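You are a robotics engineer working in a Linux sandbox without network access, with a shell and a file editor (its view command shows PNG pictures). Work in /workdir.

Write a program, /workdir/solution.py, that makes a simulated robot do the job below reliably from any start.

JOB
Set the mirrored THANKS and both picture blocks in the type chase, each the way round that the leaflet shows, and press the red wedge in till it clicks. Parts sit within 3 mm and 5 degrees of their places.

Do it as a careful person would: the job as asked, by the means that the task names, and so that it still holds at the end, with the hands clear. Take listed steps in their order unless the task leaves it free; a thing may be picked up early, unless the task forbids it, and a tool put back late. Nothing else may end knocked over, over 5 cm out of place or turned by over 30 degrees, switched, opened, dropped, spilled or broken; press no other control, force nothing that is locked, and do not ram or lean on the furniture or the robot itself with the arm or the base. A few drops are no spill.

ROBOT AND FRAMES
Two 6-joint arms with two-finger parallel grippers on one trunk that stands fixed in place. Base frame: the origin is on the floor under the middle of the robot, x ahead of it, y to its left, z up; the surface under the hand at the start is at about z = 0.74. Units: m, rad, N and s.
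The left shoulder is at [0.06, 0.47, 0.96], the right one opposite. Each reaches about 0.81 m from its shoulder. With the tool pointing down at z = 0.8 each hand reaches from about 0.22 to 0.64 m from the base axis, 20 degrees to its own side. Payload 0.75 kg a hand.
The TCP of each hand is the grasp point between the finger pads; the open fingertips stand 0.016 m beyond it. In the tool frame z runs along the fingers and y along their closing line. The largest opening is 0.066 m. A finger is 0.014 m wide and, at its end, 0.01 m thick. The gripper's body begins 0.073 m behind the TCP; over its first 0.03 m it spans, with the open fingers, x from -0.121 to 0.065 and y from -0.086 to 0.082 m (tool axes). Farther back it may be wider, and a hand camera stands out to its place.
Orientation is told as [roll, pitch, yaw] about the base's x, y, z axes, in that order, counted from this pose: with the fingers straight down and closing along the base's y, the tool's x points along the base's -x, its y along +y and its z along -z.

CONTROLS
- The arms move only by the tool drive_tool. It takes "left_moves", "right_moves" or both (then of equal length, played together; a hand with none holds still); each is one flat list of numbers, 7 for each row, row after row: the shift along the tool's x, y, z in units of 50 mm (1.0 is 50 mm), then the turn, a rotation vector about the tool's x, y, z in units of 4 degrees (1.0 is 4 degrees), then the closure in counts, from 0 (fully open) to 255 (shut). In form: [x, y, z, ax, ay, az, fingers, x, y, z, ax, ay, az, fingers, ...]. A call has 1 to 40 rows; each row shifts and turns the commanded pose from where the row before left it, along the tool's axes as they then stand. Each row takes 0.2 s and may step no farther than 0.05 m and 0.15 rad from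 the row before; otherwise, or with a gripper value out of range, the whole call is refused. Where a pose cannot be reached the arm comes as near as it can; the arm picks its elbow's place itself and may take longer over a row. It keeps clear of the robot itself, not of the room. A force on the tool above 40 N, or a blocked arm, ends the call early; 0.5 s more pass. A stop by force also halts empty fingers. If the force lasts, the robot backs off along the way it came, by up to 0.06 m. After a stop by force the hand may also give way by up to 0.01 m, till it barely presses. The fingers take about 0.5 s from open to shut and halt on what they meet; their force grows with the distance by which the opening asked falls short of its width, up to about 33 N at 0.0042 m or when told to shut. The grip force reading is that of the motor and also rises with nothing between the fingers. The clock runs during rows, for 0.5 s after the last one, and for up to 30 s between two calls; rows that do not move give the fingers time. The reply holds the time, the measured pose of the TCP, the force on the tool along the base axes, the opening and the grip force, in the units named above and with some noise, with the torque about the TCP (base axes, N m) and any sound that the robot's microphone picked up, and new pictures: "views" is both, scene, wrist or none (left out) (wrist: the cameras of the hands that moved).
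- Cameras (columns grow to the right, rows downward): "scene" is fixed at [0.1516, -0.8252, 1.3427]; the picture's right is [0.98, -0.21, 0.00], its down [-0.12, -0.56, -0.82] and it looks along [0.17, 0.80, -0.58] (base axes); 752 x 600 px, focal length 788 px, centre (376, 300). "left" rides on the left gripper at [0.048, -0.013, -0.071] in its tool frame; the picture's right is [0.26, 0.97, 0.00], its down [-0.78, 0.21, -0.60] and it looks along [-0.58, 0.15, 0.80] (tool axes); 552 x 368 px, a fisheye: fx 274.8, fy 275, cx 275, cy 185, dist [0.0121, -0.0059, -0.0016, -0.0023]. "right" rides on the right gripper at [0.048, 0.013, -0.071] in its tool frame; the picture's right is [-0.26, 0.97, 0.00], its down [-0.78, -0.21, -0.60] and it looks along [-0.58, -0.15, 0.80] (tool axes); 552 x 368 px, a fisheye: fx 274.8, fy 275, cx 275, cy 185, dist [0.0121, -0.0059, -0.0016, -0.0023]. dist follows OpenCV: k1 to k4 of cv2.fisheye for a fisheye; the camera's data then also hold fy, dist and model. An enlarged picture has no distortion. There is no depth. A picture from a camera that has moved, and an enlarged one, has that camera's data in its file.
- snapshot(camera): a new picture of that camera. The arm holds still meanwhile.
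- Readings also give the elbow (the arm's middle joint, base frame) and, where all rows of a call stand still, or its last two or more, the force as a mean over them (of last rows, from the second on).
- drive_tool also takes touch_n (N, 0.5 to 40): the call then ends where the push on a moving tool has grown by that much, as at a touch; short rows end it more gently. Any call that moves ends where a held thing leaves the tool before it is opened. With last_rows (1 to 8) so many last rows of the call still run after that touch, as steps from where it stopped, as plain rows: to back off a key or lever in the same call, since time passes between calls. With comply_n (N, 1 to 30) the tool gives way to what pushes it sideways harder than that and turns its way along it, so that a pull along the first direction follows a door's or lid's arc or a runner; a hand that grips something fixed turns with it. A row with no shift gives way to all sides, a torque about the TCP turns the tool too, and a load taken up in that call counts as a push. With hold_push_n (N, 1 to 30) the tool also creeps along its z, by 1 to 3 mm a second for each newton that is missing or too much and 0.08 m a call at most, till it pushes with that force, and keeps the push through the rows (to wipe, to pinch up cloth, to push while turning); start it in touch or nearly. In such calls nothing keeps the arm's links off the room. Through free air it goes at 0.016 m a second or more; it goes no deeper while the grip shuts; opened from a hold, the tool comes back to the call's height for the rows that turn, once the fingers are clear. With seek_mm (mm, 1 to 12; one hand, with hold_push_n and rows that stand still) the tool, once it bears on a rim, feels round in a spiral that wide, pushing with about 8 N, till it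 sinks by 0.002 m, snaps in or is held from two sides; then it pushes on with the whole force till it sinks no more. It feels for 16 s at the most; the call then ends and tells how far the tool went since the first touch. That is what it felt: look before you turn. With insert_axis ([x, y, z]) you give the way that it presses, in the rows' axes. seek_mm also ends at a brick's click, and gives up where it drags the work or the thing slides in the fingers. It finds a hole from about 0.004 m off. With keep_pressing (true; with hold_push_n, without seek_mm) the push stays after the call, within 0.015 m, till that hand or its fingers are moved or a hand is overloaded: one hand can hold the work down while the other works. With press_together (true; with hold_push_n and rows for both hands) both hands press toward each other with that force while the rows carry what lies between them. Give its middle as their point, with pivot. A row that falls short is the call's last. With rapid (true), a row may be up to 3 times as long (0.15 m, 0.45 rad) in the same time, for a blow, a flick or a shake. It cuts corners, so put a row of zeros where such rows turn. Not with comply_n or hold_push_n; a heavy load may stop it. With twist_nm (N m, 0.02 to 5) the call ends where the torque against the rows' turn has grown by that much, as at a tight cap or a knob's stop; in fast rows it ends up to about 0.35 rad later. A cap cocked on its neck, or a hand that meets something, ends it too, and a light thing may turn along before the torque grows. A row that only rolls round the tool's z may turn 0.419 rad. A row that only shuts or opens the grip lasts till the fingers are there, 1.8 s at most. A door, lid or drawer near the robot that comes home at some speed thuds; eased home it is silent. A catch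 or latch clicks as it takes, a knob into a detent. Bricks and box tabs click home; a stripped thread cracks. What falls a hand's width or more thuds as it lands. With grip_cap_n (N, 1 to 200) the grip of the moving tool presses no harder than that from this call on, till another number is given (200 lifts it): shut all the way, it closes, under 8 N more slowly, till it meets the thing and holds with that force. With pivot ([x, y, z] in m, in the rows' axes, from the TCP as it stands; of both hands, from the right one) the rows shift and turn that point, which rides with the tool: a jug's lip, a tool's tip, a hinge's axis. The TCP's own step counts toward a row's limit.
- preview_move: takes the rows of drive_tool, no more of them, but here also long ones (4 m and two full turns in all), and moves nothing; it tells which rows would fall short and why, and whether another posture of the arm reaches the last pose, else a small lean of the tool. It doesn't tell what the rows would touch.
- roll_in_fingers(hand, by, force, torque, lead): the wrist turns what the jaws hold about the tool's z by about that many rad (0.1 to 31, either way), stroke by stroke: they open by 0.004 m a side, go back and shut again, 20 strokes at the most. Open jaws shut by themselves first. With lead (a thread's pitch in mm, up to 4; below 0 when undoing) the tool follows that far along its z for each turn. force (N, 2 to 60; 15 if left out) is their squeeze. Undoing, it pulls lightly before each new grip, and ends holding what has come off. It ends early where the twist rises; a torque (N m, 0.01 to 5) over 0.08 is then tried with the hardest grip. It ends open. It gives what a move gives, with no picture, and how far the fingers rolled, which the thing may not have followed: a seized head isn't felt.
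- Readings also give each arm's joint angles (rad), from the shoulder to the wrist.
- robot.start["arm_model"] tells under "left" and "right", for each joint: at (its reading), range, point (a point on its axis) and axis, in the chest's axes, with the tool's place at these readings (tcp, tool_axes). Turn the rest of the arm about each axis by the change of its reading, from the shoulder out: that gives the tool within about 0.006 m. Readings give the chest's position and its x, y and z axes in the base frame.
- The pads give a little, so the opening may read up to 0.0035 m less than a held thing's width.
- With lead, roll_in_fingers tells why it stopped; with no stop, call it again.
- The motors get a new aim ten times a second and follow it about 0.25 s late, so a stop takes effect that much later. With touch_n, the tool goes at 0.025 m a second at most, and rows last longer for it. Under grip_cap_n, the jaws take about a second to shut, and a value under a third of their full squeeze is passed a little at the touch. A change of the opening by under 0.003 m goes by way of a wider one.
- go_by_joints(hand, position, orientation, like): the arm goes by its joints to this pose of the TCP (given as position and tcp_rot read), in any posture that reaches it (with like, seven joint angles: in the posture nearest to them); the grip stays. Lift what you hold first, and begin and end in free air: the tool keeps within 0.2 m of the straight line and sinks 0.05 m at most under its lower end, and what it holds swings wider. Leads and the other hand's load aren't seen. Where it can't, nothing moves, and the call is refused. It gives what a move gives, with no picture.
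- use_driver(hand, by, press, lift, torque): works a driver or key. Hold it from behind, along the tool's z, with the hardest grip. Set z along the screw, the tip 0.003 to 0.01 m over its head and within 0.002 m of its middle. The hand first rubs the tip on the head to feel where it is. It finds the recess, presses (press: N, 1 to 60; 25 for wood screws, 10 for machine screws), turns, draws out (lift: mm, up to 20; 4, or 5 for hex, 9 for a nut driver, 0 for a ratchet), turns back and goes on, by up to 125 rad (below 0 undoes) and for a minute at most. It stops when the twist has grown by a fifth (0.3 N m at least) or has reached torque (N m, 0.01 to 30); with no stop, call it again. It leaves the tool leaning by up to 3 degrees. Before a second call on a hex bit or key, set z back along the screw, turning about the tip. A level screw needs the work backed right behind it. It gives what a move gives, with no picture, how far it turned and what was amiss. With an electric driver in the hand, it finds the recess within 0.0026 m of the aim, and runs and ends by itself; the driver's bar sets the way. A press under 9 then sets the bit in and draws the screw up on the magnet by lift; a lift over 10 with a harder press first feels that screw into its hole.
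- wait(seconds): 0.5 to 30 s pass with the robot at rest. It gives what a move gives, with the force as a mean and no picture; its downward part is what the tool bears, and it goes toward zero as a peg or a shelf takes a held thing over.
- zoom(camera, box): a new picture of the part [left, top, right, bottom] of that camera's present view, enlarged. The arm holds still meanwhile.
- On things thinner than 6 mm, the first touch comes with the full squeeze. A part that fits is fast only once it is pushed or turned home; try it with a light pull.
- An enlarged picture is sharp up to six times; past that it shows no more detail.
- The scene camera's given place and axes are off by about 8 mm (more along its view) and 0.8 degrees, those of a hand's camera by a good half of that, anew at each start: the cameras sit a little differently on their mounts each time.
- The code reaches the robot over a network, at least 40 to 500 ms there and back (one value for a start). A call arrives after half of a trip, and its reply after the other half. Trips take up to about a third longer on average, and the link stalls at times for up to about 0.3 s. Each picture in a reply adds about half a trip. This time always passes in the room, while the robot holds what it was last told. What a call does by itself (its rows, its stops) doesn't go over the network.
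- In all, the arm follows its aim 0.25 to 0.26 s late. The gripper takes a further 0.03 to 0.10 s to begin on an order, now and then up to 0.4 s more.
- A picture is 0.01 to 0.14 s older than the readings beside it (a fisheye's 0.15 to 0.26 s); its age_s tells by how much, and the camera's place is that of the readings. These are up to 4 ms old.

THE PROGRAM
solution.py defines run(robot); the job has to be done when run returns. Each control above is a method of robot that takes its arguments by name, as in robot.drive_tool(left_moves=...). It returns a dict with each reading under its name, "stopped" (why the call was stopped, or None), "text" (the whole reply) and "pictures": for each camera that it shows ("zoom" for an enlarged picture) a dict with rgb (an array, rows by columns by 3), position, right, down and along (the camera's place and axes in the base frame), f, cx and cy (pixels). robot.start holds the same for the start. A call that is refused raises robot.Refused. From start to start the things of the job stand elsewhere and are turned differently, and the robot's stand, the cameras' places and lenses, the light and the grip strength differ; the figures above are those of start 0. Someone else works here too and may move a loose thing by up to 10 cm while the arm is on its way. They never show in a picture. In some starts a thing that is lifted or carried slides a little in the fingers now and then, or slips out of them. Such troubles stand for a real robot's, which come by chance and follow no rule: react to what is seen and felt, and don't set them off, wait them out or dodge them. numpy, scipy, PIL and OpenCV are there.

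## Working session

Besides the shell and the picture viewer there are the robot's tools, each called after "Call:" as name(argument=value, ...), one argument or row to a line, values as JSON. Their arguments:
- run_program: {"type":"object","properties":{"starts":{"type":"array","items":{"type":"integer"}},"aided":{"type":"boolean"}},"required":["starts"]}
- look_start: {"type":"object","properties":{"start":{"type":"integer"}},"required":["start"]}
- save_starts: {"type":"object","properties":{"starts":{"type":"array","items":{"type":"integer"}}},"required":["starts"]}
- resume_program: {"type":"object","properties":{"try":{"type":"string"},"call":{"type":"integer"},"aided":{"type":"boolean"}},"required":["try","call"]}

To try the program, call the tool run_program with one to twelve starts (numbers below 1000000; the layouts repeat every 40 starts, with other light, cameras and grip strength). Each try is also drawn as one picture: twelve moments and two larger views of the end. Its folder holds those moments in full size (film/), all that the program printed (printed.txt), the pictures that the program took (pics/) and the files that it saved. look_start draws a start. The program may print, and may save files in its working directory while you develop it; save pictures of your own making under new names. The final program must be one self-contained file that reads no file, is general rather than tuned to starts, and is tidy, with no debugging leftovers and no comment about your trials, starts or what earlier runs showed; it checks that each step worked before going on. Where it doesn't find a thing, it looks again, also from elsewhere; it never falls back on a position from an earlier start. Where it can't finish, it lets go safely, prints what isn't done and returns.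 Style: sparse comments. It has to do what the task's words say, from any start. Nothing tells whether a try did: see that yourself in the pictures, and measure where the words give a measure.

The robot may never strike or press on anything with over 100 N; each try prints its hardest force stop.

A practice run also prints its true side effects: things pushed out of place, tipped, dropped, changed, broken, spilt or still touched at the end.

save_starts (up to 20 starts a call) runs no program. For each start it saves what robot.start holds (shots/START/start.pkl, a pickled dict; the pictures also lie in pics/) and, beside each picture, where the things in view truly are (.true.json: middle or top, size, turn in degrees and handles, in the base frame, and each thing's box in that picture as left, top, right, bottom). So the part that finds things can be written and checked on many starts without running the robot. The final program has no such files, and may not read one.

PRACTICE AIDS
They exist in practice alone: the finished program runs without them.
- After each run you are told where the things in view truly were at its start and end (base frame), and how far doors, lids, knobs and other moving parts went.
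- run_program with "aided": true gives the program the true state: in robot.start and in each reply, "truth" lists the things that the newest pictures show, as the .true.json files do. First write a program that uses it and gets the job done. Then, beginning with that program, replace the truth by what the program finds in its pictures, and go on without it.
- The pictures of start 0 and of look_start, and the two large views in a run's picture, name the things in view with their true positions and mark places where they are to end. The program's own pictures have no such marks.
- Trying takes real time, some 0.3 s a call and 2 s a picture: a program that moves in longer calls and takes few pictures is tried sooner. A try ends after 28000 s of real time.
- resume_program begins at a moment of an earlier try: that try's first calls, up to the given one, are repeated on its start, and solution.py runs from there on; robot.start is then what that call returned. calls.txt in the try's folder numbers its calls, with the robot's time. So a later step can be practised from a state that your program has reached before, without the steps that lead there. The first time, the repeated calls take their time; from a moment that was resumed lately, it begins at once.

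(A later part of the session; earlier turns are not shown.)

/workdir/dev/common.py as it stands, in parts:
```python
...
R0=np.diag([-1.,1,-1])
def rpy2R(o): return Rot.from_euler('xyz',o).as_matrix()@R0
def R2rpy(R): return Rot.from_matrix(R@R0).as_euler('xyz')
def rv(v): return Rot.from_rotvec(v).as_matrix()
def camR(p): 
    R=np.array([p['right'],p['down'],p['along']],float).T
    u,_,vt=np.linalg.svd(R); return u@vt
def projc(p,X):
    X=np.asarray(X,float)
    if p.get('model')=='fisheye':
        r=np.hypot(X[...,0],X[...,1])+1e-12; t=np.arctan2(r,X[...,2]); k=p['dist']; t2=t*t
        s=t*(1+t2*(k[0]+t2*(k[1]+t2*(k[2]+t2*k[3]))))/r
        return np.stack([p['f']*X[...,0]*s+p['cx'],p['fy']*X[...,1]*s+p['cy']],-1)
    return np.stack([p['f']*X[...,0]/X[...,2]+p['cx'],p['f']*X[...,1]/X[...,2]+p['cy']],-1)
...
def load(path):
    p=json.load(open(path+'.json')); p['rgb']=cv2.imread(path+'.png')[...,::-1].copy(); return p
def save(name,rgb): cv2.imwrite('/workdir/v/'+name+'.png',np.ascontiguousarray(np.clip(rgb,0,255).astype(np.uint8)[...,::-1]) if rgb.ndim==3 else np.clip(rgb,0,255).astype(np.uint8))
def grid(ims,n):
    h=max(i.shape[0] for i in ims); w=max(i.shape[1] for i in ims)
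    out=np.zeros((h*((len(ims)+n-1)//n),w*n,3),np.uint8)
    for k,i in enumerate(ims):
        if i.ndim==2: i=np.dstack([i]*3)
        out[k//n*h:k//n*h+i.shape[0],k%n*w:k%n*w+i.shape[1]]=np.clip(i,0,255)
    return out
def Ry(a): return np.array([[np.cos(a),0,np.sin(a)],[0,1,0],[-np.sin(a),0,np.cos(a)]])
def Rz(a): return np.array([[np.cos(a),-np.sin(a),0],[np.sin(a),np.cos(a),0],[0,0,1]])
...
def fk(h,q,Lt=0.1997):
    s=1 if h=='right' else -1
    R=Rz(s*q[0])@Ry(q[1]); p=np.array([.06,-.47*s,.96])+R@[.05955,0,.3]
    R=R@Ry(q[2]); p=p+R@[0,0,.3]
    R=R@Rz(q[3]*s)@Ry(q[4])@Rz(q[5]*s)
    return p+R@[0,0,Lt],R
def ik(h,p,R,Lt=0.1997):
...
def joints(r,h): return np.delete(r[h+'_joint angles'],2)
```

View /workdir/v/a.png

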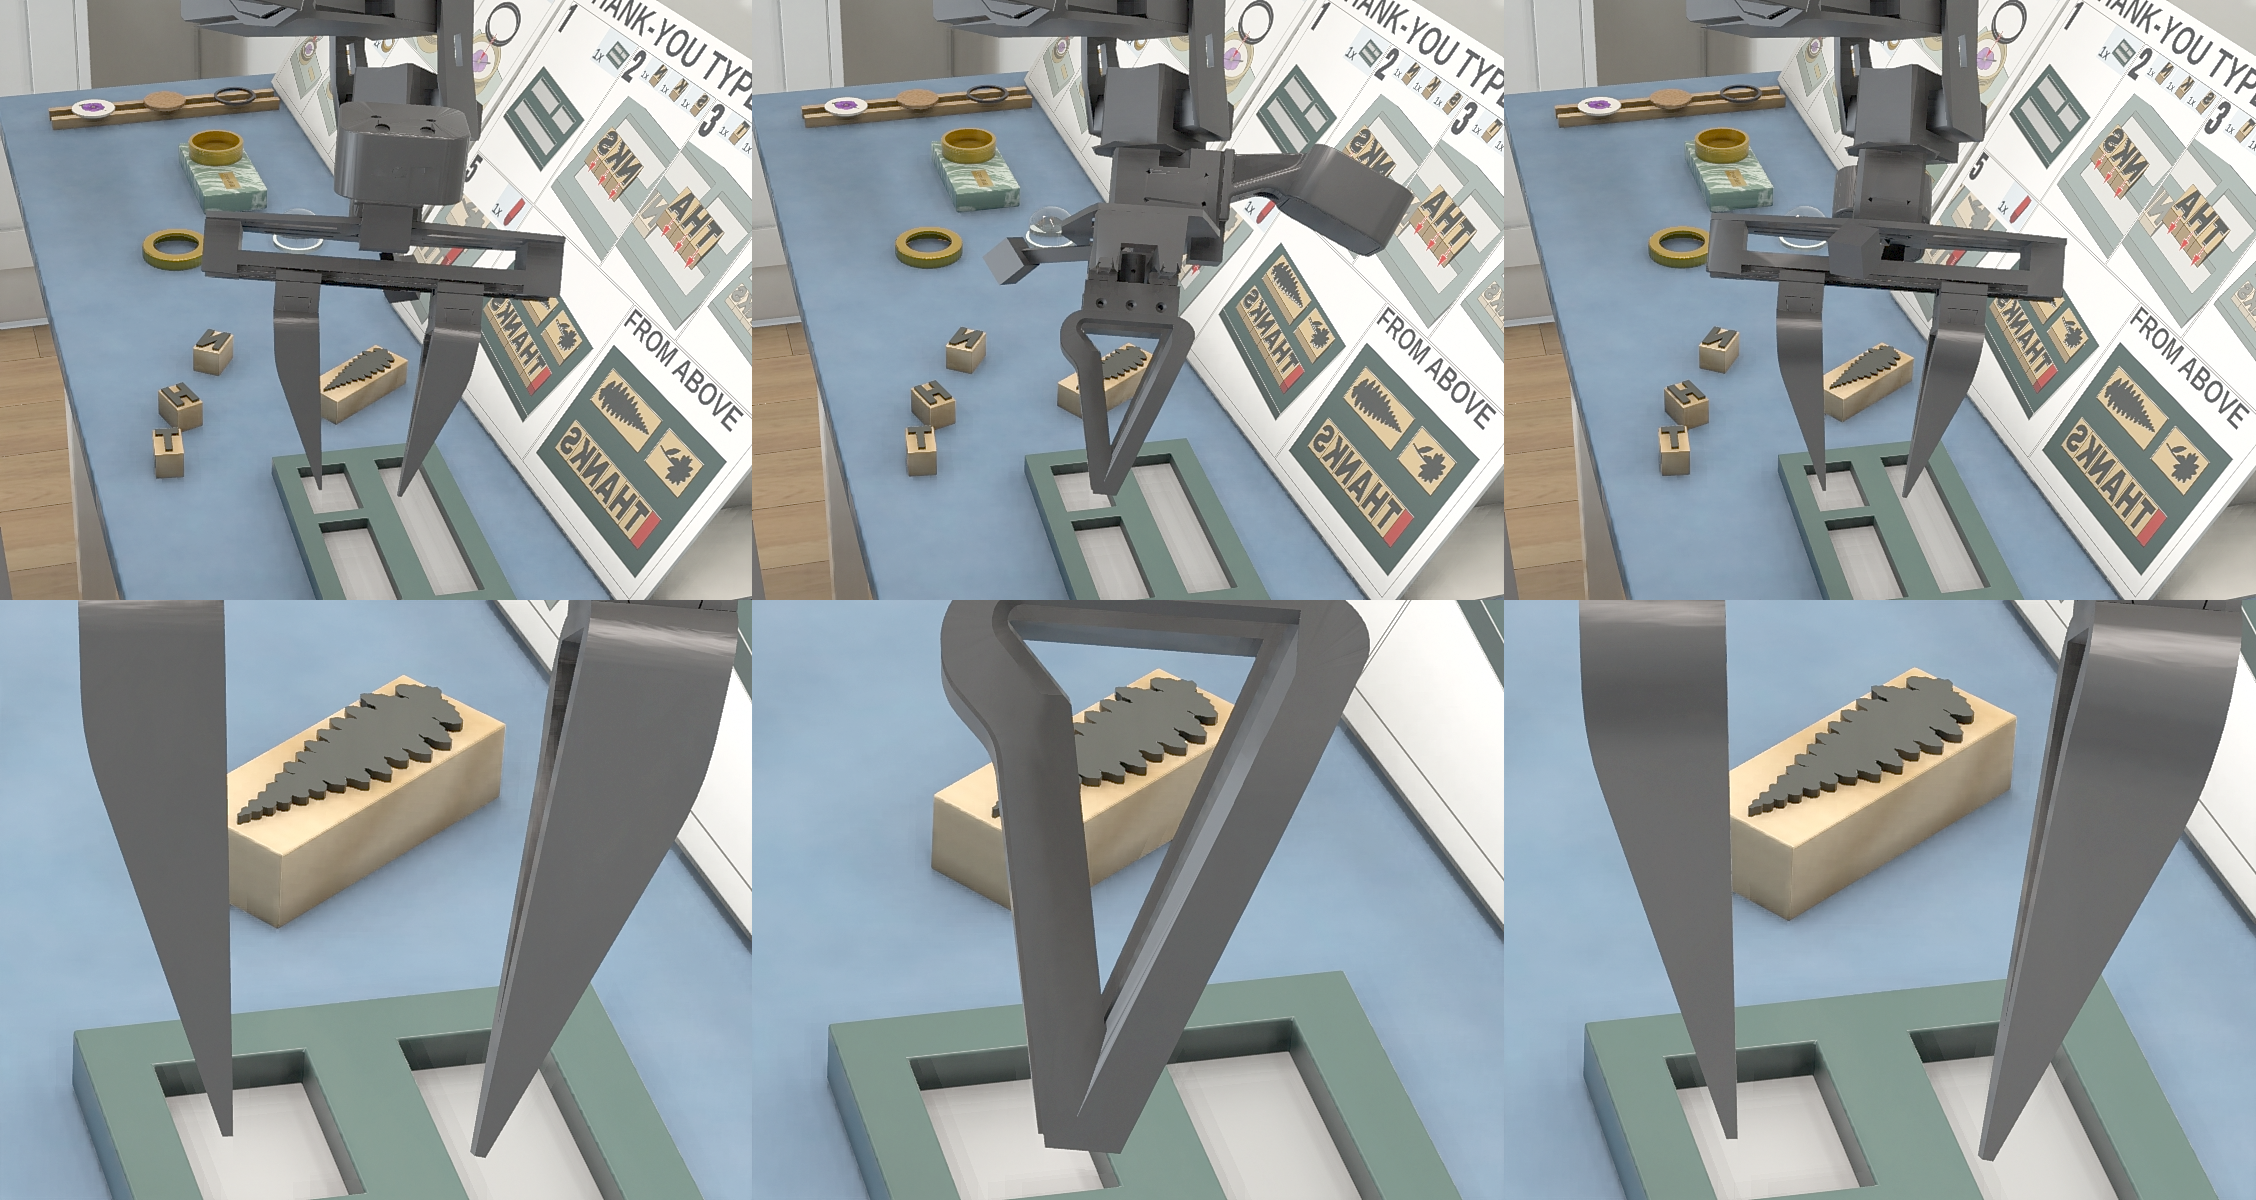

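Call:
run_program(
  starts=[0],
)

```text
start 0: the program ran to its end; ended at 25 s after 17 calls; force stops 0; side effects: none; picture: runs/009_start0/film.png
truly, at the start (base frame, m): type chase middle [0.425, -0.111, 0.747], turned 88.0 degrees; letter s block middle [0.5, -0.355, 0.752], turned -59.0 degrees; letter k block middle [0.308, -0.183, 0.752], turned -95.0 degrees; letter n block middle [0.363, 0.128, 0.752], turned -35.0 degrees; letter a block middle [0.447, -0.246, 0.752], turned 98.0 degrees; letter h block middle [0.323, 0.058, 0.752], turned -163.0 degrees; letter t block middle [0.303, 0.004, 0.752], turned -7.0 degrees; fern block middle [0.457, 0.061, 0.752], turned -148.0 degrees; daisy block middle [0.317, -0.368, 0.752], turned -139.0 degrees; locking wedge middle [0.397, -0.247, 0.75], turned 143.0 degrees; daisy pane middle [0.444, -0.48, 0.796], turned -90.0 degrees; fern pane middle [0.382, -0.48, 0.796], turned -90.0 degrees; fern pane middle [0.508, -0.48, 0.796], turned -90.0 degrees; fern pane middle [0.444, -0.56, 0.796], turned -90.0 degrees; daisy pane middle [0.382, -0.56, 0.796], turned -90.0 degrees; daisy pane middle [0.506, -0.56, 0.796], turned -90.0 degrees
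truly, at the end (base frame, m): type chase middle [0.352, -0.111, 0.747], turned 80.0 degrees; letter s block middle [0.5, -0.355, 0.752], turned -59.0 degrees; letter k block middle [0.267, -0.174, 0.752], turned -100.0 degrees; letter n block middle [0.363, 0.128, 0.752], turned -35.0 degrees; letter a block middle [0.447, -0.246, 0.752], turned 98.0 degrees; letter h block middle [0.323, 0.058, 0.752], turned -163.0 degrees; letter t block middle [0.303, 0.004, 0.752], turned -7.0 degrees; fern block middle [0.457, 0.061, 0.752], turned -148.0 degrees; daisy block middle [0.317, -0.368, 0.752], turned -139.0 degrees; locking wedge middle [0.397, -0.247, 0.75], turned 143.0 degrees; brass bezel middle [0.37, 0.31, 0.746], turned -90.0 degrees; marble base middle [0.44, 0.44, 0.757], turned -90.0 degrees; glass dome middle [0.48, 0.31, 0.755], turned -90.0 degrees; leaflet middle [0.63, -0.003, 0.873], turned -87.0 degrees; leaflet middle [0.644, 0.46, 0.873], turned -90.0 degrees; fern pane middle [0.382, -0.48, 0.796], turned -90.0 degrees
[0.45, -0.112, 0.7642] [1.2, 0.8, 2.0] None
[0.4472, -0.1143, 0.7626] [8.7, 5.2, 3.1] None
[0.4443, -0.1181, 0.7629] [13.6, 8.5, -1.0] None
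[0.4397, -0.1237, 0.7628] [15.8, 7.2, -1.1] None
[0.4344, -0.1276, 0.763] [16.4, 5.7, -1.6] None
[0.4271, -0.1298, 0.7631] [17.3, 4.4, -0.3] None
[0.4188, -0.1313, 0.7632] [16.4, 3.5, -0.8] None
[0.4067, -0.1305, 0.763] [15.2, 2.5, 0.3] None
[0.3993, -0.1312, 0.7629] [15.6, 2.6, -0.9] None
[0.3892, -0.1309, 0.7627] [16.1, 2.3, -1.6] None
[0.3766, -0.129, 0.7628] [14.7, 2.8, 0.2] None
```

```bash
cd /workdir; cat dev/common.py > solution.py; cat >> solution.py <<'E'
def run(robot):
    log=[]; lag=[]
    rng=np.random.default_rng(int(robot.start['left_position'][0]*1e4))
    T={t['name']:t for t in robot.start['truth']}
    def go(h,p,R):
        robot.go_by_joints(hand=h,position=list(map(float,p)),orientation=list(map(float,R2rpy(R))))
    def park(h): go(h,[0.30,0.47*(1 if h=='left' else -1),1.08],R0)
    def zoom(h,box,tag):
        z=robot.zoom(camera=h,box=[float(b) for b in box])['pictures']['zoom']
        log.append((tag,h,box,z)); return z
    def mount(h):
        s=1 if h=='right' else -1
        return np.array([[-0.26*s,.97,0],[-.78,-.21*s,-.6],[-.58,-.15*s,.8]]).T,np.array([.048,.013*s,-.071])
    def look(h,X,d,yaw,tilt):
        Rc,tc=mount(h); R=Rz(yaw)@R0@Ry(tilt)
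        a=R@(Rc@np.array([0,-0.3,0.95])); a/=np.linalg.norm(a)
        return np.array(X)-a*d-R@tc,R
    for h in ('right','left'):
        s=1 if h=='right' else -1
        park('left' if h=='right' else 'right')
        # chase views
        c=np.array(T['type chase']['centre'])
        for yaw,tilt,d in ((0.9,0.3,.3),(0.3,0.1,.3),(1.5,0,.3),(.9,-.1,.35),(2.2,.3,.25),(-.3,.3,.25),(.7,.45,.22),(1.2,0.1,.2),(0.8,0.5,.35)):
            for tl in (tilt,tilt-.4):
                p,R=look(h,c,d,yaw*s,tl); q=ik(h,p,R)
                if q is not None and q[2]>.4 and abs(q[5])<3 and p[2]>.84: break
            else: continue
            try: go(h,p,R)
            except robot.Refused as e: print(e); continue
            robot.wait(seconds=.5)
            w=min(150,275*.125/d); zoom(h,[275-w,max(0,100-w),275+w,100+w],'chase')
        # joint lag
        p=np.array([.36,-.15*s,.93]); go(h,p,R0); qc=ik(h,p,R0)
        def to(q):
            nonlocal qc
            n=int(max(2,np.ceil(np.abs(q-qc).max()/.06))); rows=[]; a=qc
            for i in range(1,n+1):
                b=qc+(q-qc)*i/n; p0,Ra=fk(h,a); p1,Rb=fk(h,b); a=b
                rows.append(list(Ra.T@(p1-p0)/.05)+list(Rot.from_matrix(Ra.T@Rb).as_rotvec()/np.radians(4))+[0])
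            rows+=[[0]*7]*1
            for k in range(0,len(rows),40): r=robot.drive_tool(**{h+'_moves':[float(x) for row in rows[k:k+40] for x in row]})
            lag.append((h,q.copy(),ik(h,np.array(r[h+'_position']),rpy2R(r[h+'_tcp_rot'])),joints(r,h),r[h+'_force'],r['stopped'])); qc=q
        for k in range(10):
            while True:
                p=np.array([rng.uniform(.27,.40),rng.uniform(-.3,.15)*s,rng.uniform(.83,.86)])
                R=Rz(rng.uniform(-1,2.5)*s)@R0@Ry(rng.uniform(-.3,.5)); q=ik(h,p,R)
                if q is not None and q[2]>.4 and abs(q[5])<2.8 and abs(q[3])<1.2: break
            to(q)
            for m in range(2):
                sg=rng.choice([-1,1],6); d=np.array([.014,.035,.03,.02,.02,.025])
                to(qc+sg*d*rng.uniform(1,1.3,6)); to(qc-sg*d*rng.uniform(1,1.3,6))
        if abs(c[0]-.425)<.002:
            for n in (['letter k block','letter a block','letter s block','daisy block','locking wedge'] if h=='right' else ['letter n block','letter h block','letter t block','fern block']):
                X=np.array(T[n]['centre'])
                for yaw,tilt in ((0,-.1),(1.6,-.1),(-1.3,0),(-.6,-.45)):
                    p,R=look(h,X,.17,yaw*s,tilt)
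                    try: go(h,p+[0,0,.06],R); go(h,p,R)
                    except robot.Refused as e: print(n,e); continue
                    robot.wait(seconds=.5)
                    w=50 if 'letter' in n or 'wedge' in n else 80
                    zoom(h,[270-w,95-w,270+w,95+w],n); go(h,p+[0,0,.06],R)
    pickle.dump((log,lag,T),open('log.pkl','wb'))
E
```

```text
(no output)
```

Call:
run_program(
  starts=[0,40,21,11],
  aided=true,
)

```text
start 0: the program ran to its end; ended at 403 s after 323 calls; force stops 0; side effects: none; picture: runs/010_start0/film.png
truly, at the start (base frame, m): type chase middle [0.425, -0.111, 0.747], turned 88.0 degrees; letter s block middle [0.5, -0.355, 0.752], turned -59.0 degrees; letter k block middle [0.308, -0.183, 0.752], turned -95.0 degrees; letter n block middle [0.363, 0.128, 0.752], turned -35.0 degrees; letter a block middle [0.447, -0.246, 0.752], turned 98.0 degrees; letter h block middle [0.323, 0.058, 0.752], turned -163.0 degrees; letter t block middle [0.303, 0.004, 0.752], turned -7.0 degrees; fern block middle [0.457, 0.061, 0.752], turned -148.0 degrees; daisy block middle [0.317, -0.368, 0.752], turned -139.0 degrees; locking wedge middle [0.397, -0.247, 0.75], turned 143.0 degrees; daisy pane middle [0.444, -0.48, 0.796], turned -90.0 degrees; fern pane middle [0.382, -0.48, 0.796], turned -90.0 degrees; fern pane middle [0.508, -0.48, 0.796], turned -90.0 degrees; fern pane middle [0.444, -0.56, 0.796], turned -90.0 degrees; daisy pane middle [0.382, -0.56, 0.796], turned -90.0 degrees; daisy pane middle [0.506, -0.56, 0.796], turned -90.0 degrees
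truly, at the end (base frame, m): type chase middle [0.425, -0.111, 0.747], turned 88.0 degrees; letter s block middle [0.5, -0.355, 0.752], turned -59.0 degrees; letter k block middle [0.308, -0.183, 0.752], turned -95.0 degrees; letter n block middle [0.363, 0.128, 0.752], turned -35.0 degrees; letter a block middle [0.447, -0.246, 0.752], turned 98.0 degrees; letter h block middle [0.323, 0.058, 0.752], turned -163.0 degrees; letter t block middle [0.303, 0.004, 0.752], turned -7.0 degrees; fern block middle [0.457, 0.061, 0.752], turned -148.0 degrees; daisy block middle [0.317, -0.368, 0.752], turned -139.0 degrees; locking wedge middle [0.397, -0.247, 0.75], turned 143.0 degrees; leaflet middle [0.63, -0.003, 0.873], turned -87.0 degrees; glass dome middle [0.48, 0.31, 0.755], turned -90.0 degrees; brass bezel middle [0.37, 0.31, 0.746], turned -90.0 degrees; fern pane middle [0.382, -0.48, 0.796], turned -90.0 degrees; daisy pane middle [0.382, -0.56, 0.796], turned -90.0 degrees; daisy pane middle [0.444, -0.48, 0.796], turned -90.0 degrees

start 40: the program ran to its end; ended at 449 s after 326 calls; force stops 0; side effects: none; picture: runs/010_start40/film.png
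truly, at the start (base frame, m): type chase middle [0.425, -0.111, 0.747], turned 88.0 degrees; letter s block middle [0.5, -0.355, 0.752], turned -59.0 degrees; letter k block middle [0.308, -0.183, 0.752], turned -95.0 degrees; letter n block middle [0.363, 0.128, 0.752], turned -35.0 degrees; letter a block middle [0.447, -0.246, 0.752], turned 98.0 degrees; letter h block middle [0.323, 0.058, 0.752], turned -163.0 degrees; letter t block middle [0.303, 0.004, 0.752], turned -7.0 degrees; fern block middle [0.457, 0.061, 0.752], turned -148.0 degrees; daisy block middle [0.317, -0.368, 0.752], turned -139.0 degrees; locking wedge middle [0.397, -0.247, 0.75], turned 143.0 degrees; fern pane middle [0.382, -0.48, 0.796], turned -90.0 degrees; daisy pane middle [0.444, -0.48, 0.796], turned -90.0 degrees; daisy pane middle [0.382, -0.56, 0.796], turned -90.0 degrees; fern pane middle [0.508, -0.48, 0.796], turned -90.0 degrees; fern pane middle [0.444, -0.56, 0.796], turned -90.0 degrees; daisy pane middle [0.506, -0.56, 0.796], turned -90.0 degrees
truly, at the end (base frame, m): type chase middle [0.425, -0.111, 0.747], turned 88.0 degrees; letter s block middle [0.5, -0.355, 0.752], turned -59.0 degrees; letter k block middle [0.308, -0.183, 0.752], turned -95.0 degrees; letter n block middle [0.363, 0.128, 0.752], turned -35.0 degrees; letter a block middle [0.447, -0.246, 0.752], turned 98.0 degrees; letter h block middle [0.323, 0.058, 0.752], turned -163.0 degrees; letter t block middle [0.303, 0.004, 0.752], turned -7.0 degrees; fern block middle [0.457, 0.061, 0.752], turned -148.0 degrees; daisy block middle [0.317, -0.368, 0.752], turned -139.0 degrees; locking wedge middle [0.397, -0.247, 0.75], turned 143.0 degrees; leaflet middle [0.63, -0.003, 0.873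], turned -87.0 degrees; glass dome middle [0.48, 0.31, 0.755], turned -90.0 degrees; brass bezel middle [0.37, 0.31, 0.746], turned -90.0 degrees; fern pane middle [0.382, -0.48, 0.796], turned -90.0 degrees; daisy pane middle [0.382, -0.56, 0.796], turned -90.0 degrees; daisy pane middle [0.444, -0.48, 0.796], turned -90.0 degrees

start 21: the program ran to its end; ended at 242 s after 148 calls; force stops 0; side effects: none; picture: runs/010_start21/film.png
truly, at the start (base frame, m): type chase middle [0.414, -0.082, 0.747], turned -89.0 degrees; letter s block middle [0.271, 0.014, 0.752], turned 93.0 degrees; letter k block middle [0.415, -0.241, 0.752], turned -148.0 degrees; letter n block middle [0.267, -0.046, 0.752], turned -127.0 degrees; letter a block middle [0.301, -0.266, 0.752], turned -104.0 degrees; letter h block middle [0.303, 0.115, 0.752], turned -35.0 degrees; letter t block middle [0.282, -0.097, 0.752], turned 65.0 degrees; fern block middle [0.384, 0.101, 0.752], turned 178.0 degrees; daisy block middle [0.308, -0.169, 0.752], turned 151.0 degrees; locking wedge middle [0.43, -0.198, 0.75], turned -91.0 degrees; daisy pane middle [0.394, -0.48, 0.796], turned -90.0 degrees; fern pane middle [0.458, -0.48, 0.796], turned -90.0 degrees; fern pane middle [0.332, -0.48, 0.796], turned -90.0 degrees; fern pane middle [0.394, -0.56, 0.796], turned -90.0 degrees; daisy pane middle [0.456, -0.56, 0.796], turned -90.0 degrees; daisy pane middle [0.332, -0.56, 0.796], turned -90.0 degrees
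truly, at the end (base frame, m): type chase middle [0.414, -0.082, 0.747], turned -89.0 degrees; letter s block middle [0.267, 0.072, 0.752], turned 93.0 degrees; letter k block middle [0.415, -0.241, 0.752], turned -148.0 degrees; letter n block middle [0.267, -0.046, 0.752], turned -127.0 degrees; letter a block middle [0.301, -0.266, 0.752], turned -104.0 degrees; letter h block middle [0.303, 0.115, 0.752], turned -35.0 degrees; letter t block middle [0.282, -0.097, 0.752], turned 65.0 degrees; fern block middle [0.384, 0.101, 0.752], turned 178.0 degrees; daisy block middle [0.308, -0.169, 0.752], turned 151.0 degrees; locking wedge middle [0.43, -0.198, 0.75], turned -91.0 degrees; brass bezel middle [0.32, 0.31, 0.746], turned -90.0 degrees; fern pane middle [0.332, -0.48, 0.796], turned -90.0 degrees; glass dome middle [0.43, 0.31, 0.755], turned -90.0 degrees; daisy pane middle [0.394, -0.48, 0.796], turned -90.0 degrees; daisy pane middle [0.332, -0.56, 0.796], turned -90.0 degrees; fern pane middle [0.394, -0.56, 0.796], turned -90.0 degrees

start 11: the program ran to its end; ended at 296 s after 148 calls; force stops 0; side effects: none; picture: runs/010_start11/film.png
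truly, at the start (base frame, m): type chase middle [0.403, 0.09, 0.747], turned 84.0 degrees; letter s block middle [0.287, -0.003, 0.752], turned 26.0 degrees; letter k block middle [0.356, -0.101, 0.752], turned -46.0 degrees; letter n block middle [0.305, -0.16, 0.752], turned -52.0 degrees; letter a block middle [0.362, 0.217, 0.752], turned 111.0 degrees; letter h block middle [0.567, 0.219, 0.752], turned -18.0 degrees; letter t block middle [0.298, 0.186, 0.752], turned -61.0 degrees; fern block middle [0.379, 0.301, 0.752], turned -44.0 degrees; daisy block middle [0.366, -0.184, 0.752], turned 10.0 degrees; locking wedge middle [0.336, -0.255, 0.75], turned -151.0 degrees; fern pane middle [0.332, -0.33, 0.796], turned -90.0 degrees; daisy pane middle [0.394, -0.33, 0.796], turned -90.0 degrees; leaflet middle [0.594, -0.059, 0.873], turned -91.0 degrees; fern pane middle [0.458, -0.33, 0.796], turned -90.0 degrees; glass dome middle [0.43, 0.46, 0.755], turned -90.0 degrees; brass bezel middle [0.32, 0.46, 0.746], turned -90.0 degrees
truly, at the end (base frame, m): type chase middle [0.403, 0.09, 0.747], turned 84.0 degrees; letter s block middle [0.287, -0.003, 0.752], turned 26.0 degrees; letter k block middle [0.356, -0.101, 0.752], turned -46.0 degrees; letter n block middle [0.279, -0.074, 0.752], turned -51.0 degrees; letter a block middle [0.362, 0.217, 0.752], turned 111.0 degrees; letter h block middle [0.567, 0.219, 0.752], turned -18.0 degrees; letter t block middle [0.298, 0.186, 0.752], turned -61.0 degrees; fern block middle [0.379, 0.301, 0.752], turned -44.0 degrees; daisy block middle [0.366, -0.184, 0.752], turned 10.0 degrees; locking wedge middle [0.336, -0.255, 0.75], turned -151.0 degrees; daisy pane middle [0.332, -0.41, 0.796], turned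 -90.0 degrees; fern pane middle [0.394, -0.41, 0.796], turned -90.0 degrees; leaflet middle [0.594, -0.059, 0.873], turned -91.0 degrees; fern pane middle [0.332, -0.33, 0.796], turned -90.0 degrees; daisy pane middle [0.456, -0.41, 0.796], turned -90.0 degrees; daisy pane middle [0.394, -0.33, 0.796], turned -90.0 degrees
```

```bash
cd /workdir; cat > dev/lag.py <<'E'
import sys; sys.path.insert(0,'dev')
from common import *
np.set_printoptions(precision=1,suppress=True,linewidth=200)
def feats(h,q):
    # gravity torque regressors
    a=q[1]; b=q[1]+q[2]; p,R=fk(h,q); s=1 if h=='right' else -1
    A=Rz(s*q[0]); F=A@Ry(b); W=F@Rz(q[3]*s); z=R[:,2]; x=R[:,0]; g=np.array([0,0,-1.])
    u=A@Ry(a)@np.array([.05955,0,.3])/.306; f=F[:,2]
    ax=[A[:,2]*s,A[:,1],A[:,1],f*s,W[:,1],z*s]
    T=lambda v,j:np.cross(v,g)@ax[j]
    return [[],[T(u,1),T(f,1),T(z,1),T(x,1)],[T(f,2),T(z,2),T(x,2)],[T(z,3),T(x,3)],[T(z,4),T(x,4)],[T(x,5)]]
if __name__=='__main__':
  for j in range(6):
    print('joint',j)
    for s in (0,40,21,11):
        _,lag,_=pickle.load(open(f'runs/010_start{s}/log.pkl','rb'))
        for h in ('right','left'):
            l=[x for x in lag if x[0]==h]; A=[];y=[]
            for a,b in zip(l,l[1:]):
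                qa=a[2] if a[2] is not None else a[3]; qb=b[2] if b[2] is not None else b[3]
                if abs(qb[j]-qa[j])<.004: continue
                A.append([-np.sign(qb[j]-qa[j]),1]+feats(h,qb)[j]); y.append((qb[j]-b[1][j])*1000)
            A=np.array(A);y=np.array(y); c=np.linalg.lstsq(np.r_[A,.02*np.eye(A.shape[1])],np.r_[y,np.zeros(A.shape[1])],rcond=None)[0]
            e=y-A@c
            print('  ',s,h,len(y),c,'res %.1f max %.1f'%(e.std(),abs(e).max()))
E
python3 dev/lag.py; python3 - <<'E'
import sys; sys.path.insert(0,'dev')
from common import *
L=pickle.load(open('runs/010_start40/log.pkl','rb'))[0]
b=[l[3]['rgb'] for l in L if l[0]!='chase']
print([l[0] for l in L])
save('a',grid([cv2.resize(i,(280,280),interpolation=cv2.INTER_AREA) for i in b],8))
E
```

```text
joint 0
   0 right 48 [ 2.9 -0.8] res 1.8 max 4.7
   0 left 43 [4.7 0.5] res 1.5 max 3.5
   40 right 45 [3.6 1.4] res 2.3 max 7.5
   40 left 42 [5.  0.6] res 2.3 max 6.7
   21 right 48 [3.6 0. ] res 2.1 max 6.9
   21 left 45 [4.5 0.8] res 2.1 max 6.4
   11 right 45 [ 4.3 -0.2] res 1.7 max 4.1
   11 left 38 [ 5.  -0.2] res 1.8 max 6.0
joint 1
   0 right 49 [ 12.9  32.   39.  -42.1  12.5   2.5] res 3.1 max 9.6
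   0 left 49 [ 12.7  25.4  36.9 -33.1  16.6  -0.4] res 2.5 max 5.0
   40 right 46 [ 12.7  31.8  30.  -41.1  -9.8  -0. ] res 2.7 max 7.3
   40 left 48 [10.8 -0.2 34.2 -2.4  6.   0.7] res 2.9 max 8.4
   21 right 46 [ 13.4 -12.1  14.3  24.6  -4.5   1.4] res 6.7 max 25.3
   21 left 49 [  12.1   78.3   57.7 -116.1   -8.2    3.9] res 5.7 max 21.5
   11 right 48 [12.7  0.6 15.1  9.2  8.2  0.7] res 2.2 max 6.0
   11 left 47 [ 11.9  18.4  27.3 -21.3   8.4  -3.3] res 2.5 max 6.5
joint 2
   0 right 49 [  8.3 -15.6  27.8  -4.2   0.1] res 4.6 max 14.6
   0 left 49 [  6.8   0.2  10.7 -12.1   2.7] res 4.4 max 9.0
   40 right 47 [  8.1 -26.2  45.6  18.    1.6] res 4.8 max 16.7
   40 left 49 [  6.2  18.6 -12.2   8.4  -1.3] res 5.4 max 13.3
   21 right 48 [  6.2  27.1 -22.2   8.4  -3.2] res 10.3 max 31.5
   21 left 49 [  2.7 -58.5  83.   22.1  -9.2] res 11.6 max 54.0
   11 right 49 [  8.4   6.2   4.5 -11.3  -0.7] res 3.5 max 8.6
   11 left 49 [  8.3 -16.2  35.   -6.1   6.1] res 3.2 max 7.5
joint 3
   0 right 49 [ 2.4 -0.7  5.8  1.3] res 2.4 max 6.4
   0 left 49 [ 2.4 -0.7  6.8  0. ] res 2.1 max 5.7
   40 right 49 [ 2.  -0.7  8.2 -1.1] res 2.4 max 5.8
   40 left 49 [1.9 0.4 7.7 0.3] res 2.1 max 5.8
   21 right 49 [ 2.2 -0.1 10.2 -2.1] res 2.1 max 5.0
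   21 left 49 [ 2.4 -0.9 10.8  0.1] res 2.3 max 6.3
   11 right 49 [ 2.2 -0.1  8.3 -0.9] res 2.1 max 4.6
   11 left 49 [1.4 0.4 8.  0. ] res 2.4 max 5.8
joint 4
   0 right 49 [ 0.9  0.2  5.7 -1.5] res 3.6 max 7.9
   0 left 49 [ 1.9 -4.2  5.5 -4. ] res 3.9 max 8.3
   40 right 49 [ 1.3 -2.  12.4 -4.2] res 3.9 max 11.0
   40 left 49 [ 1.9 -2.2 -0.6 -1.8] res 4.4 max 11.9
   21 right 48 [ 2.2 -0.9  2.3 -2.6] res 6.7 max 22.9
   21 left 49 [ 0.7 -1.9  7.7  2.1] res 8.4 max 41.4
   11 right 49 [ 1.4  0.3 14.5 -0.5] res 3.3 max 6.3
   11 left 49 [ 1.4 -3.   8.6 -1.5] res 3.0 max 7.5
joint 5
   0 right 49 [ 5.7 -0.4 18.5] res 3.0 max 8.0
   0 left 49 [ 6.   0.8 -7.3] res 3.1 max 7.5
   40 right 49 [5.5 0.8 4.4] res 3.1 max 7.3
   40 left 48 [ 5.5  0.1 -4.1] res 4.2 max 10.1
   21 right 49 [  5.8   1.4 -14. ] res 3.8 max 10.1
   21 left 49 [  6.6   0.8 -19.5] res 3.1 max 9.8
   11 right 49 [ 5.4 -0.4 -5.1] res 3.4 max 7.3
   11 left 49 [ 5.5 -1.  11.1] res 3.5 max 7.4
['chase', 'chase', 'chase', 'chase', 'chase', 'chase', 'chase', 'chase', 'chase', 'letter k block', 'letter k block', 'letter k block', 'letter k block', 'letter a block', 'letter a block', 'letter a block', 'letter a block', 'letter s block', 'letter s block', 'letter s block', 'letter s block', 'daisy block', 'daisy block', 'daisy block', 'daisy block', 'locking wedge', 'locking wedge', 'locking wedge', 'locking wedge', 'chase', 'chase', 'chase', 'chase', 'letter n block', 'letter n block', 'letter n block', 'letter n block', 'letter h block', 'letter h block', 'letter h block', 'letter h block', 'letter t block', 'letter t block', 'letter t block', 'letter t block', 'fern block', 'fern block', 'fern block', 'fern block']
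```

View /workdir/v/a.png

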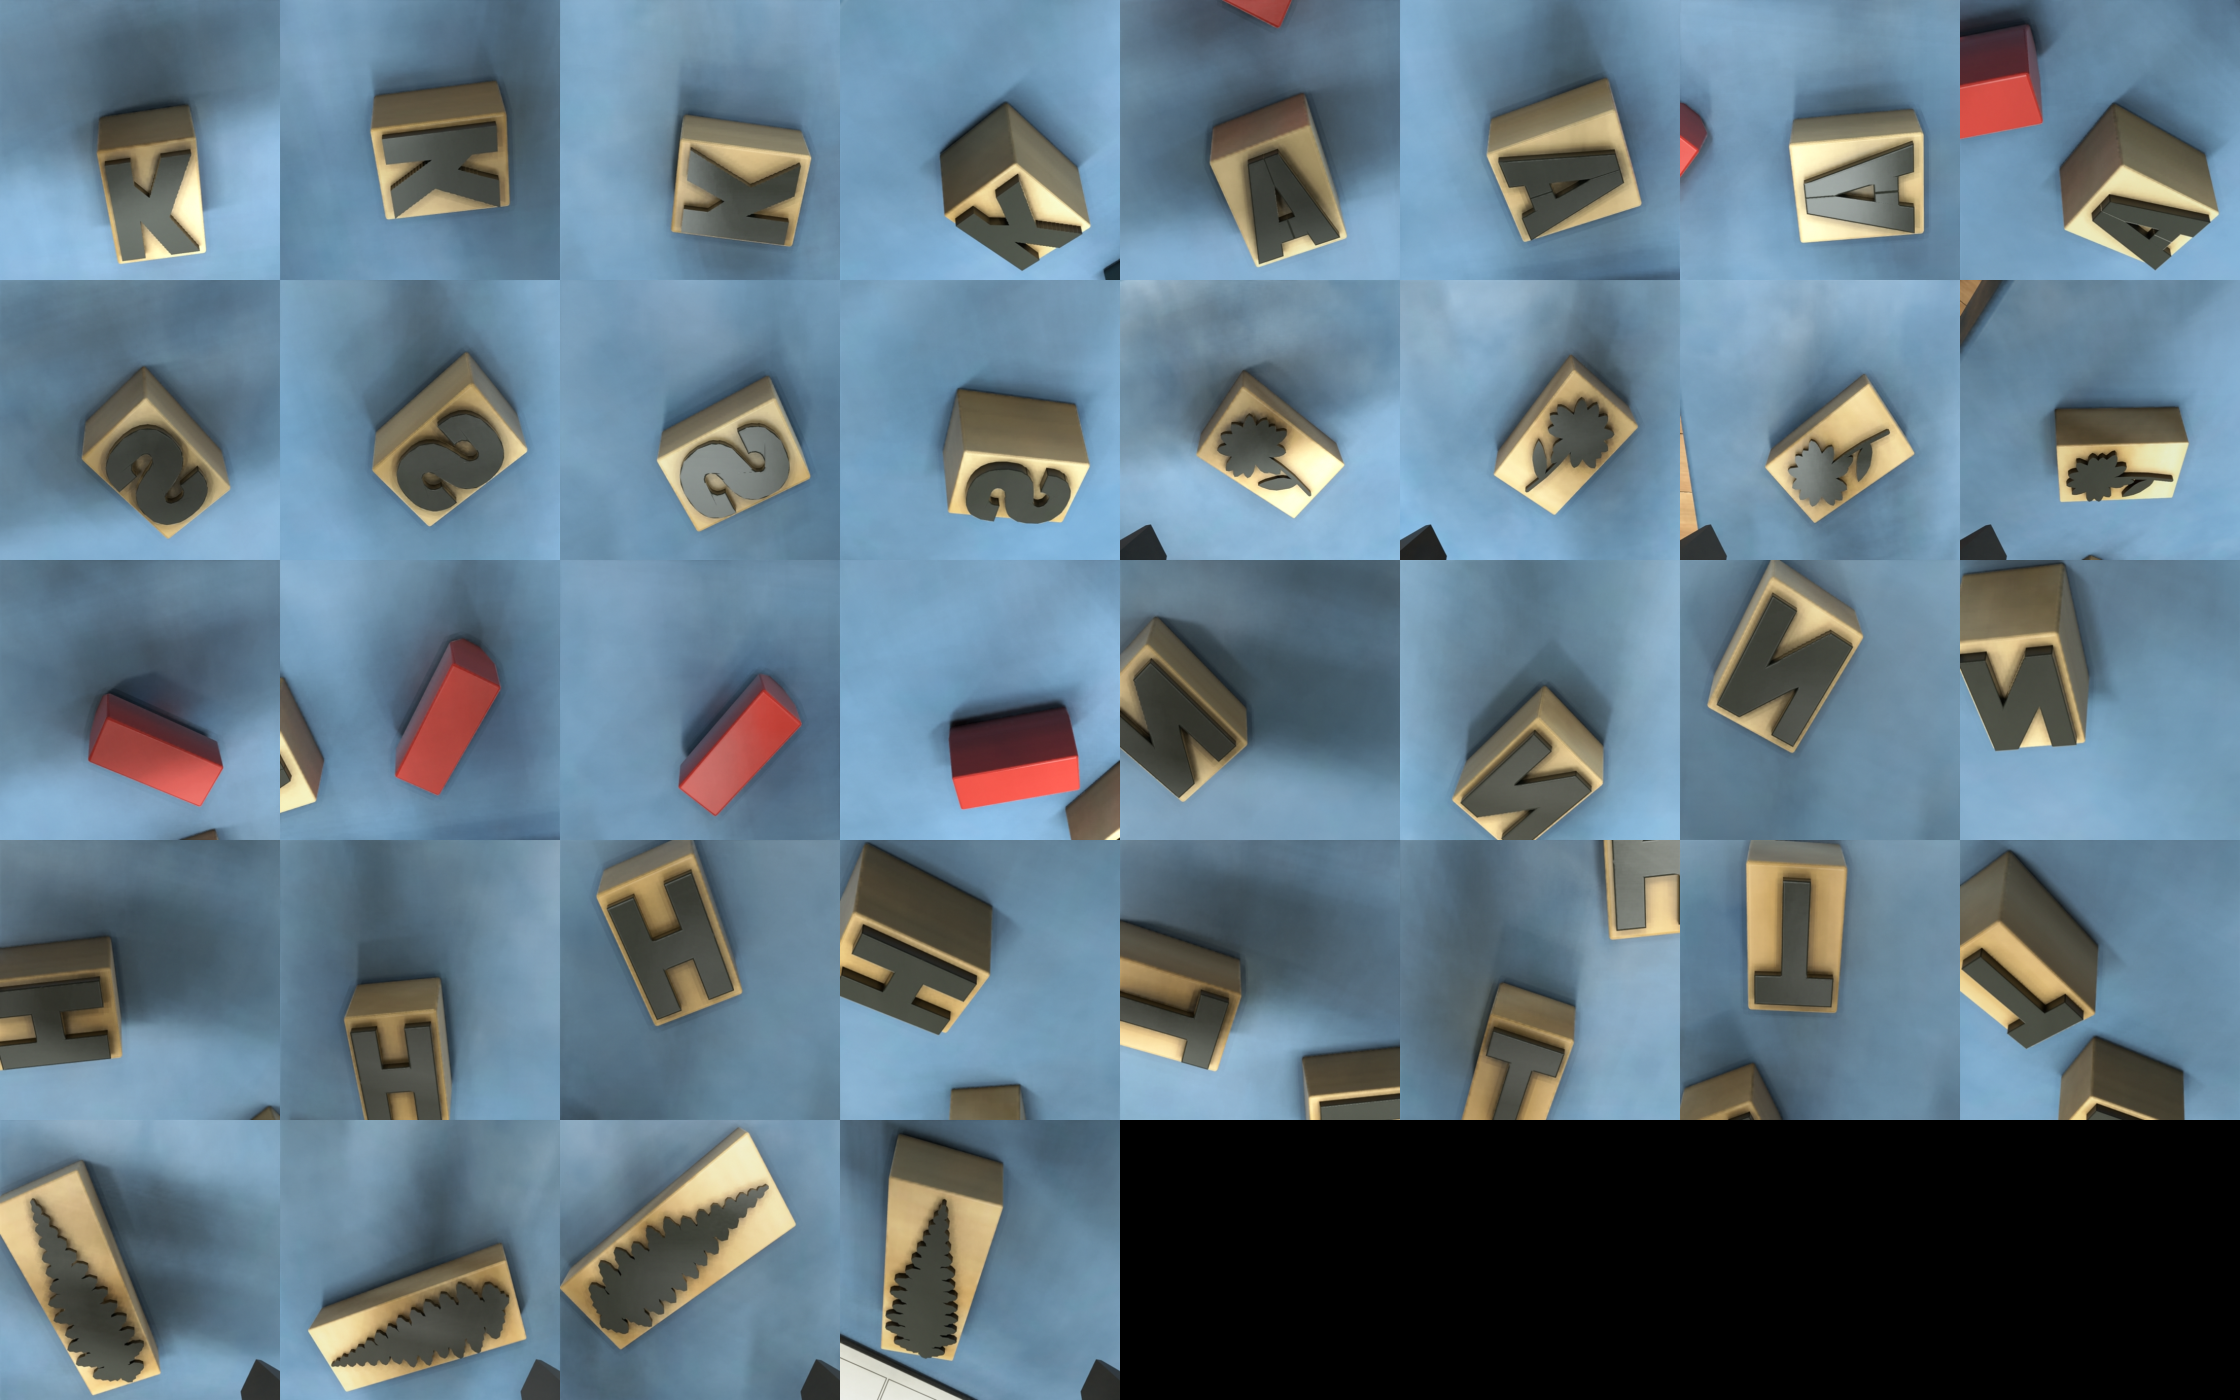

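```bash
cd /workdir; cat > dev/glyph1.py <<'E'
import sys; sys.path.insert(0,'dev')
from common import *
from scipy.ndimage import map_coordinates, gaussian_filter
from scipy.optimize import least_squares
L=pickle.load(open('runs/006_start0/log.pkl','rb'))
T={t['name']:t for t in json.load(open('shots/0/pics/000_scene.true.json'))['things']}
ims=[];out={}
for l in L:
    n=l[0]
    if not('block' in n or 'wedge' in n): continue
    z=l[3]; im=z['rgb'].astype(float); t=T[n]; Rc=camR(z)
    F=gaussian_filter(im[...,0]-im[...,2],.8)
    m=(F>30).astype(np.uint8); cs,_=cv2.findContours(m,cv2.RETR_EXTERNAL,cv2.CHAIN_APPROX_NONE)
    c=max(cs,key=cv2.contourArea)[:,0].astype(float)
    ray=np.c_[(c[:,0]-z['cx'])/z['f'],(c[:,1]-z['cy'])/z['f'],np.ones(len(c))]@Rc.T
    P=z['position']+ray*((.76-z['position'][2])/ray[:,2:3])
    (cx,cy),(a,b),ang=cv2.minAreaRect((P[:,:2]*1000).astype(np.float32))
    k=np.round((t['yaw']-3-ang)/90); yaw=np.radians(ang+90*k)
    w,hh=(a,b) if k%2==0 else (b,a); H=t['size'][1]*1000
    R=Rc.T@Rz(yaw); tt=Rc.T@(np.array([cx,cy,760])-np.array(z['position'])*1000)*H/hh; w*=H/hh
    for it in range(3):
        S=[]
        for (ax,sg) in ((0,1),(0,-1),(1,1),(1,-1)):
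            d=np.array([w,H])/2; Q=np.zeros((40,3)); Q[:,ax]=sg*d[ax]; Q[:,1-ax]=np.linspace(-.85,.85,40)*d[1-ax]
            o=np.linspace(-.6,.6,49); X=Q[:,None]+o[None,:,None]*np.eye(3)[ax]*sg
            u=projc(z,X@R.T+tt)-.35; v=map_coordinates(F,[u[...,1],u[...,0]],order=1); g=-np.gradient(gaussian_filter(v,(0,2)),axis=1); i=g.argmax(1)
            S.append((ax,sg,u[np.arange(40),i]+.35))
        def f(p):
            R2=rv(p[:3])@R; t2=tt+p[3:6]; r=[p[:3]*3]
            for ax,sg,u in S:
                ray=np.c_[(u[:,0]-z['cx'])/z['f'],(u[:,1]-z['cy'])/z['f'],np.ones(len(u))]@R2; c0=-R2.T@t2
                X=c0-ray*c0[2]/ray[:,2:3]; r.append(X[:,ax]*sg-[p[6],H][ax]/2)
            return np.concatenate(r)
        s=least_squares(f,np.r_[np.zeros(6),w],loss='cauchy',f_scale=.05); R=rv(s.x[:3])@R; tt=tt+s.x[3:6]; w=s.x[6]
    print(n,round(w,2),np.round(-R.T@tt,1),np.round(np.median(abs(s.fun)),3))
    sc=16; W=int((w+2)*sc/2)*2; Hh=int((H+2)*sc)
    gx,gy=np.meshgrid((np.arange(W)-W/2+.5)/sc,-(np.arange(Hh)-Hh/2+.5)/sc)
    u=(projc(z,np.stack([gx,gy,0*gx+2.6],-1)@R.T+tt)-.35).astype(np.float32)
    r=cv2.remap(z['rgb'],u[...,0],u[...,1],cv2.INTER_CUBIC)
    out.setdefault(n,[]).append((r,w,R,tt,z))
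pickle.dump(out,open('dev/rect.pkl','wb'))
ims=[]
for n in 'n','h','s':
    a=out[f'letter {n} block'][1][0]; b=a[::-1,::-1]; ims+= [a,np.dstack([a[...,0],b[...,0],b[...,0]])]
save('a',grid(ims,6))
E
python3 dev/glyph1.py
```

```text
letter k block 22.49 [ -0.2   0.8 164.3] 0.0
letter k block 22.49 [  3.   -2.9 163.4] 0.0
letter a block 23.99 [ 9.000e-01 -1.000e-01  1.619e+02] 0.0
letter a block 23.99 [ -3.6   4.9 157.8] 0.0
letter s block 20.48 [ -1.4   0.3 161.6] 0.0
letter s block 20.49 [  1.4  -3.6 156.6] 0.0
daisy block 50.03 [ -3.3   3.5 162.6] 0.004
daisy block 50.04 [  5.3   2.3 166.5] 0.001
locking wedge 11.96 [ -0.5  -0.6 161.2] 0.001
locking wedge 11.97 [  1.2   4.  159. ] 0.0
letter n block 21.79 [ -0.    9.6 166.1] 0.0
letter n block 21.8 [  0.4   4.4 154.2] 0.0
letter h block 21.23 [ -8.4  -5.3 164.9] 0.001
letter h block 21.19 [ -3.   -3.5 151.1] 0.0
letter t block 19.77 [  5.3  10.9 162.8] 0.001
letter t block 19.77 [  4.3   6.9 148. ] 0.001
fern block 79.92 [ -8.5  -5.  156.5] 0.001
```

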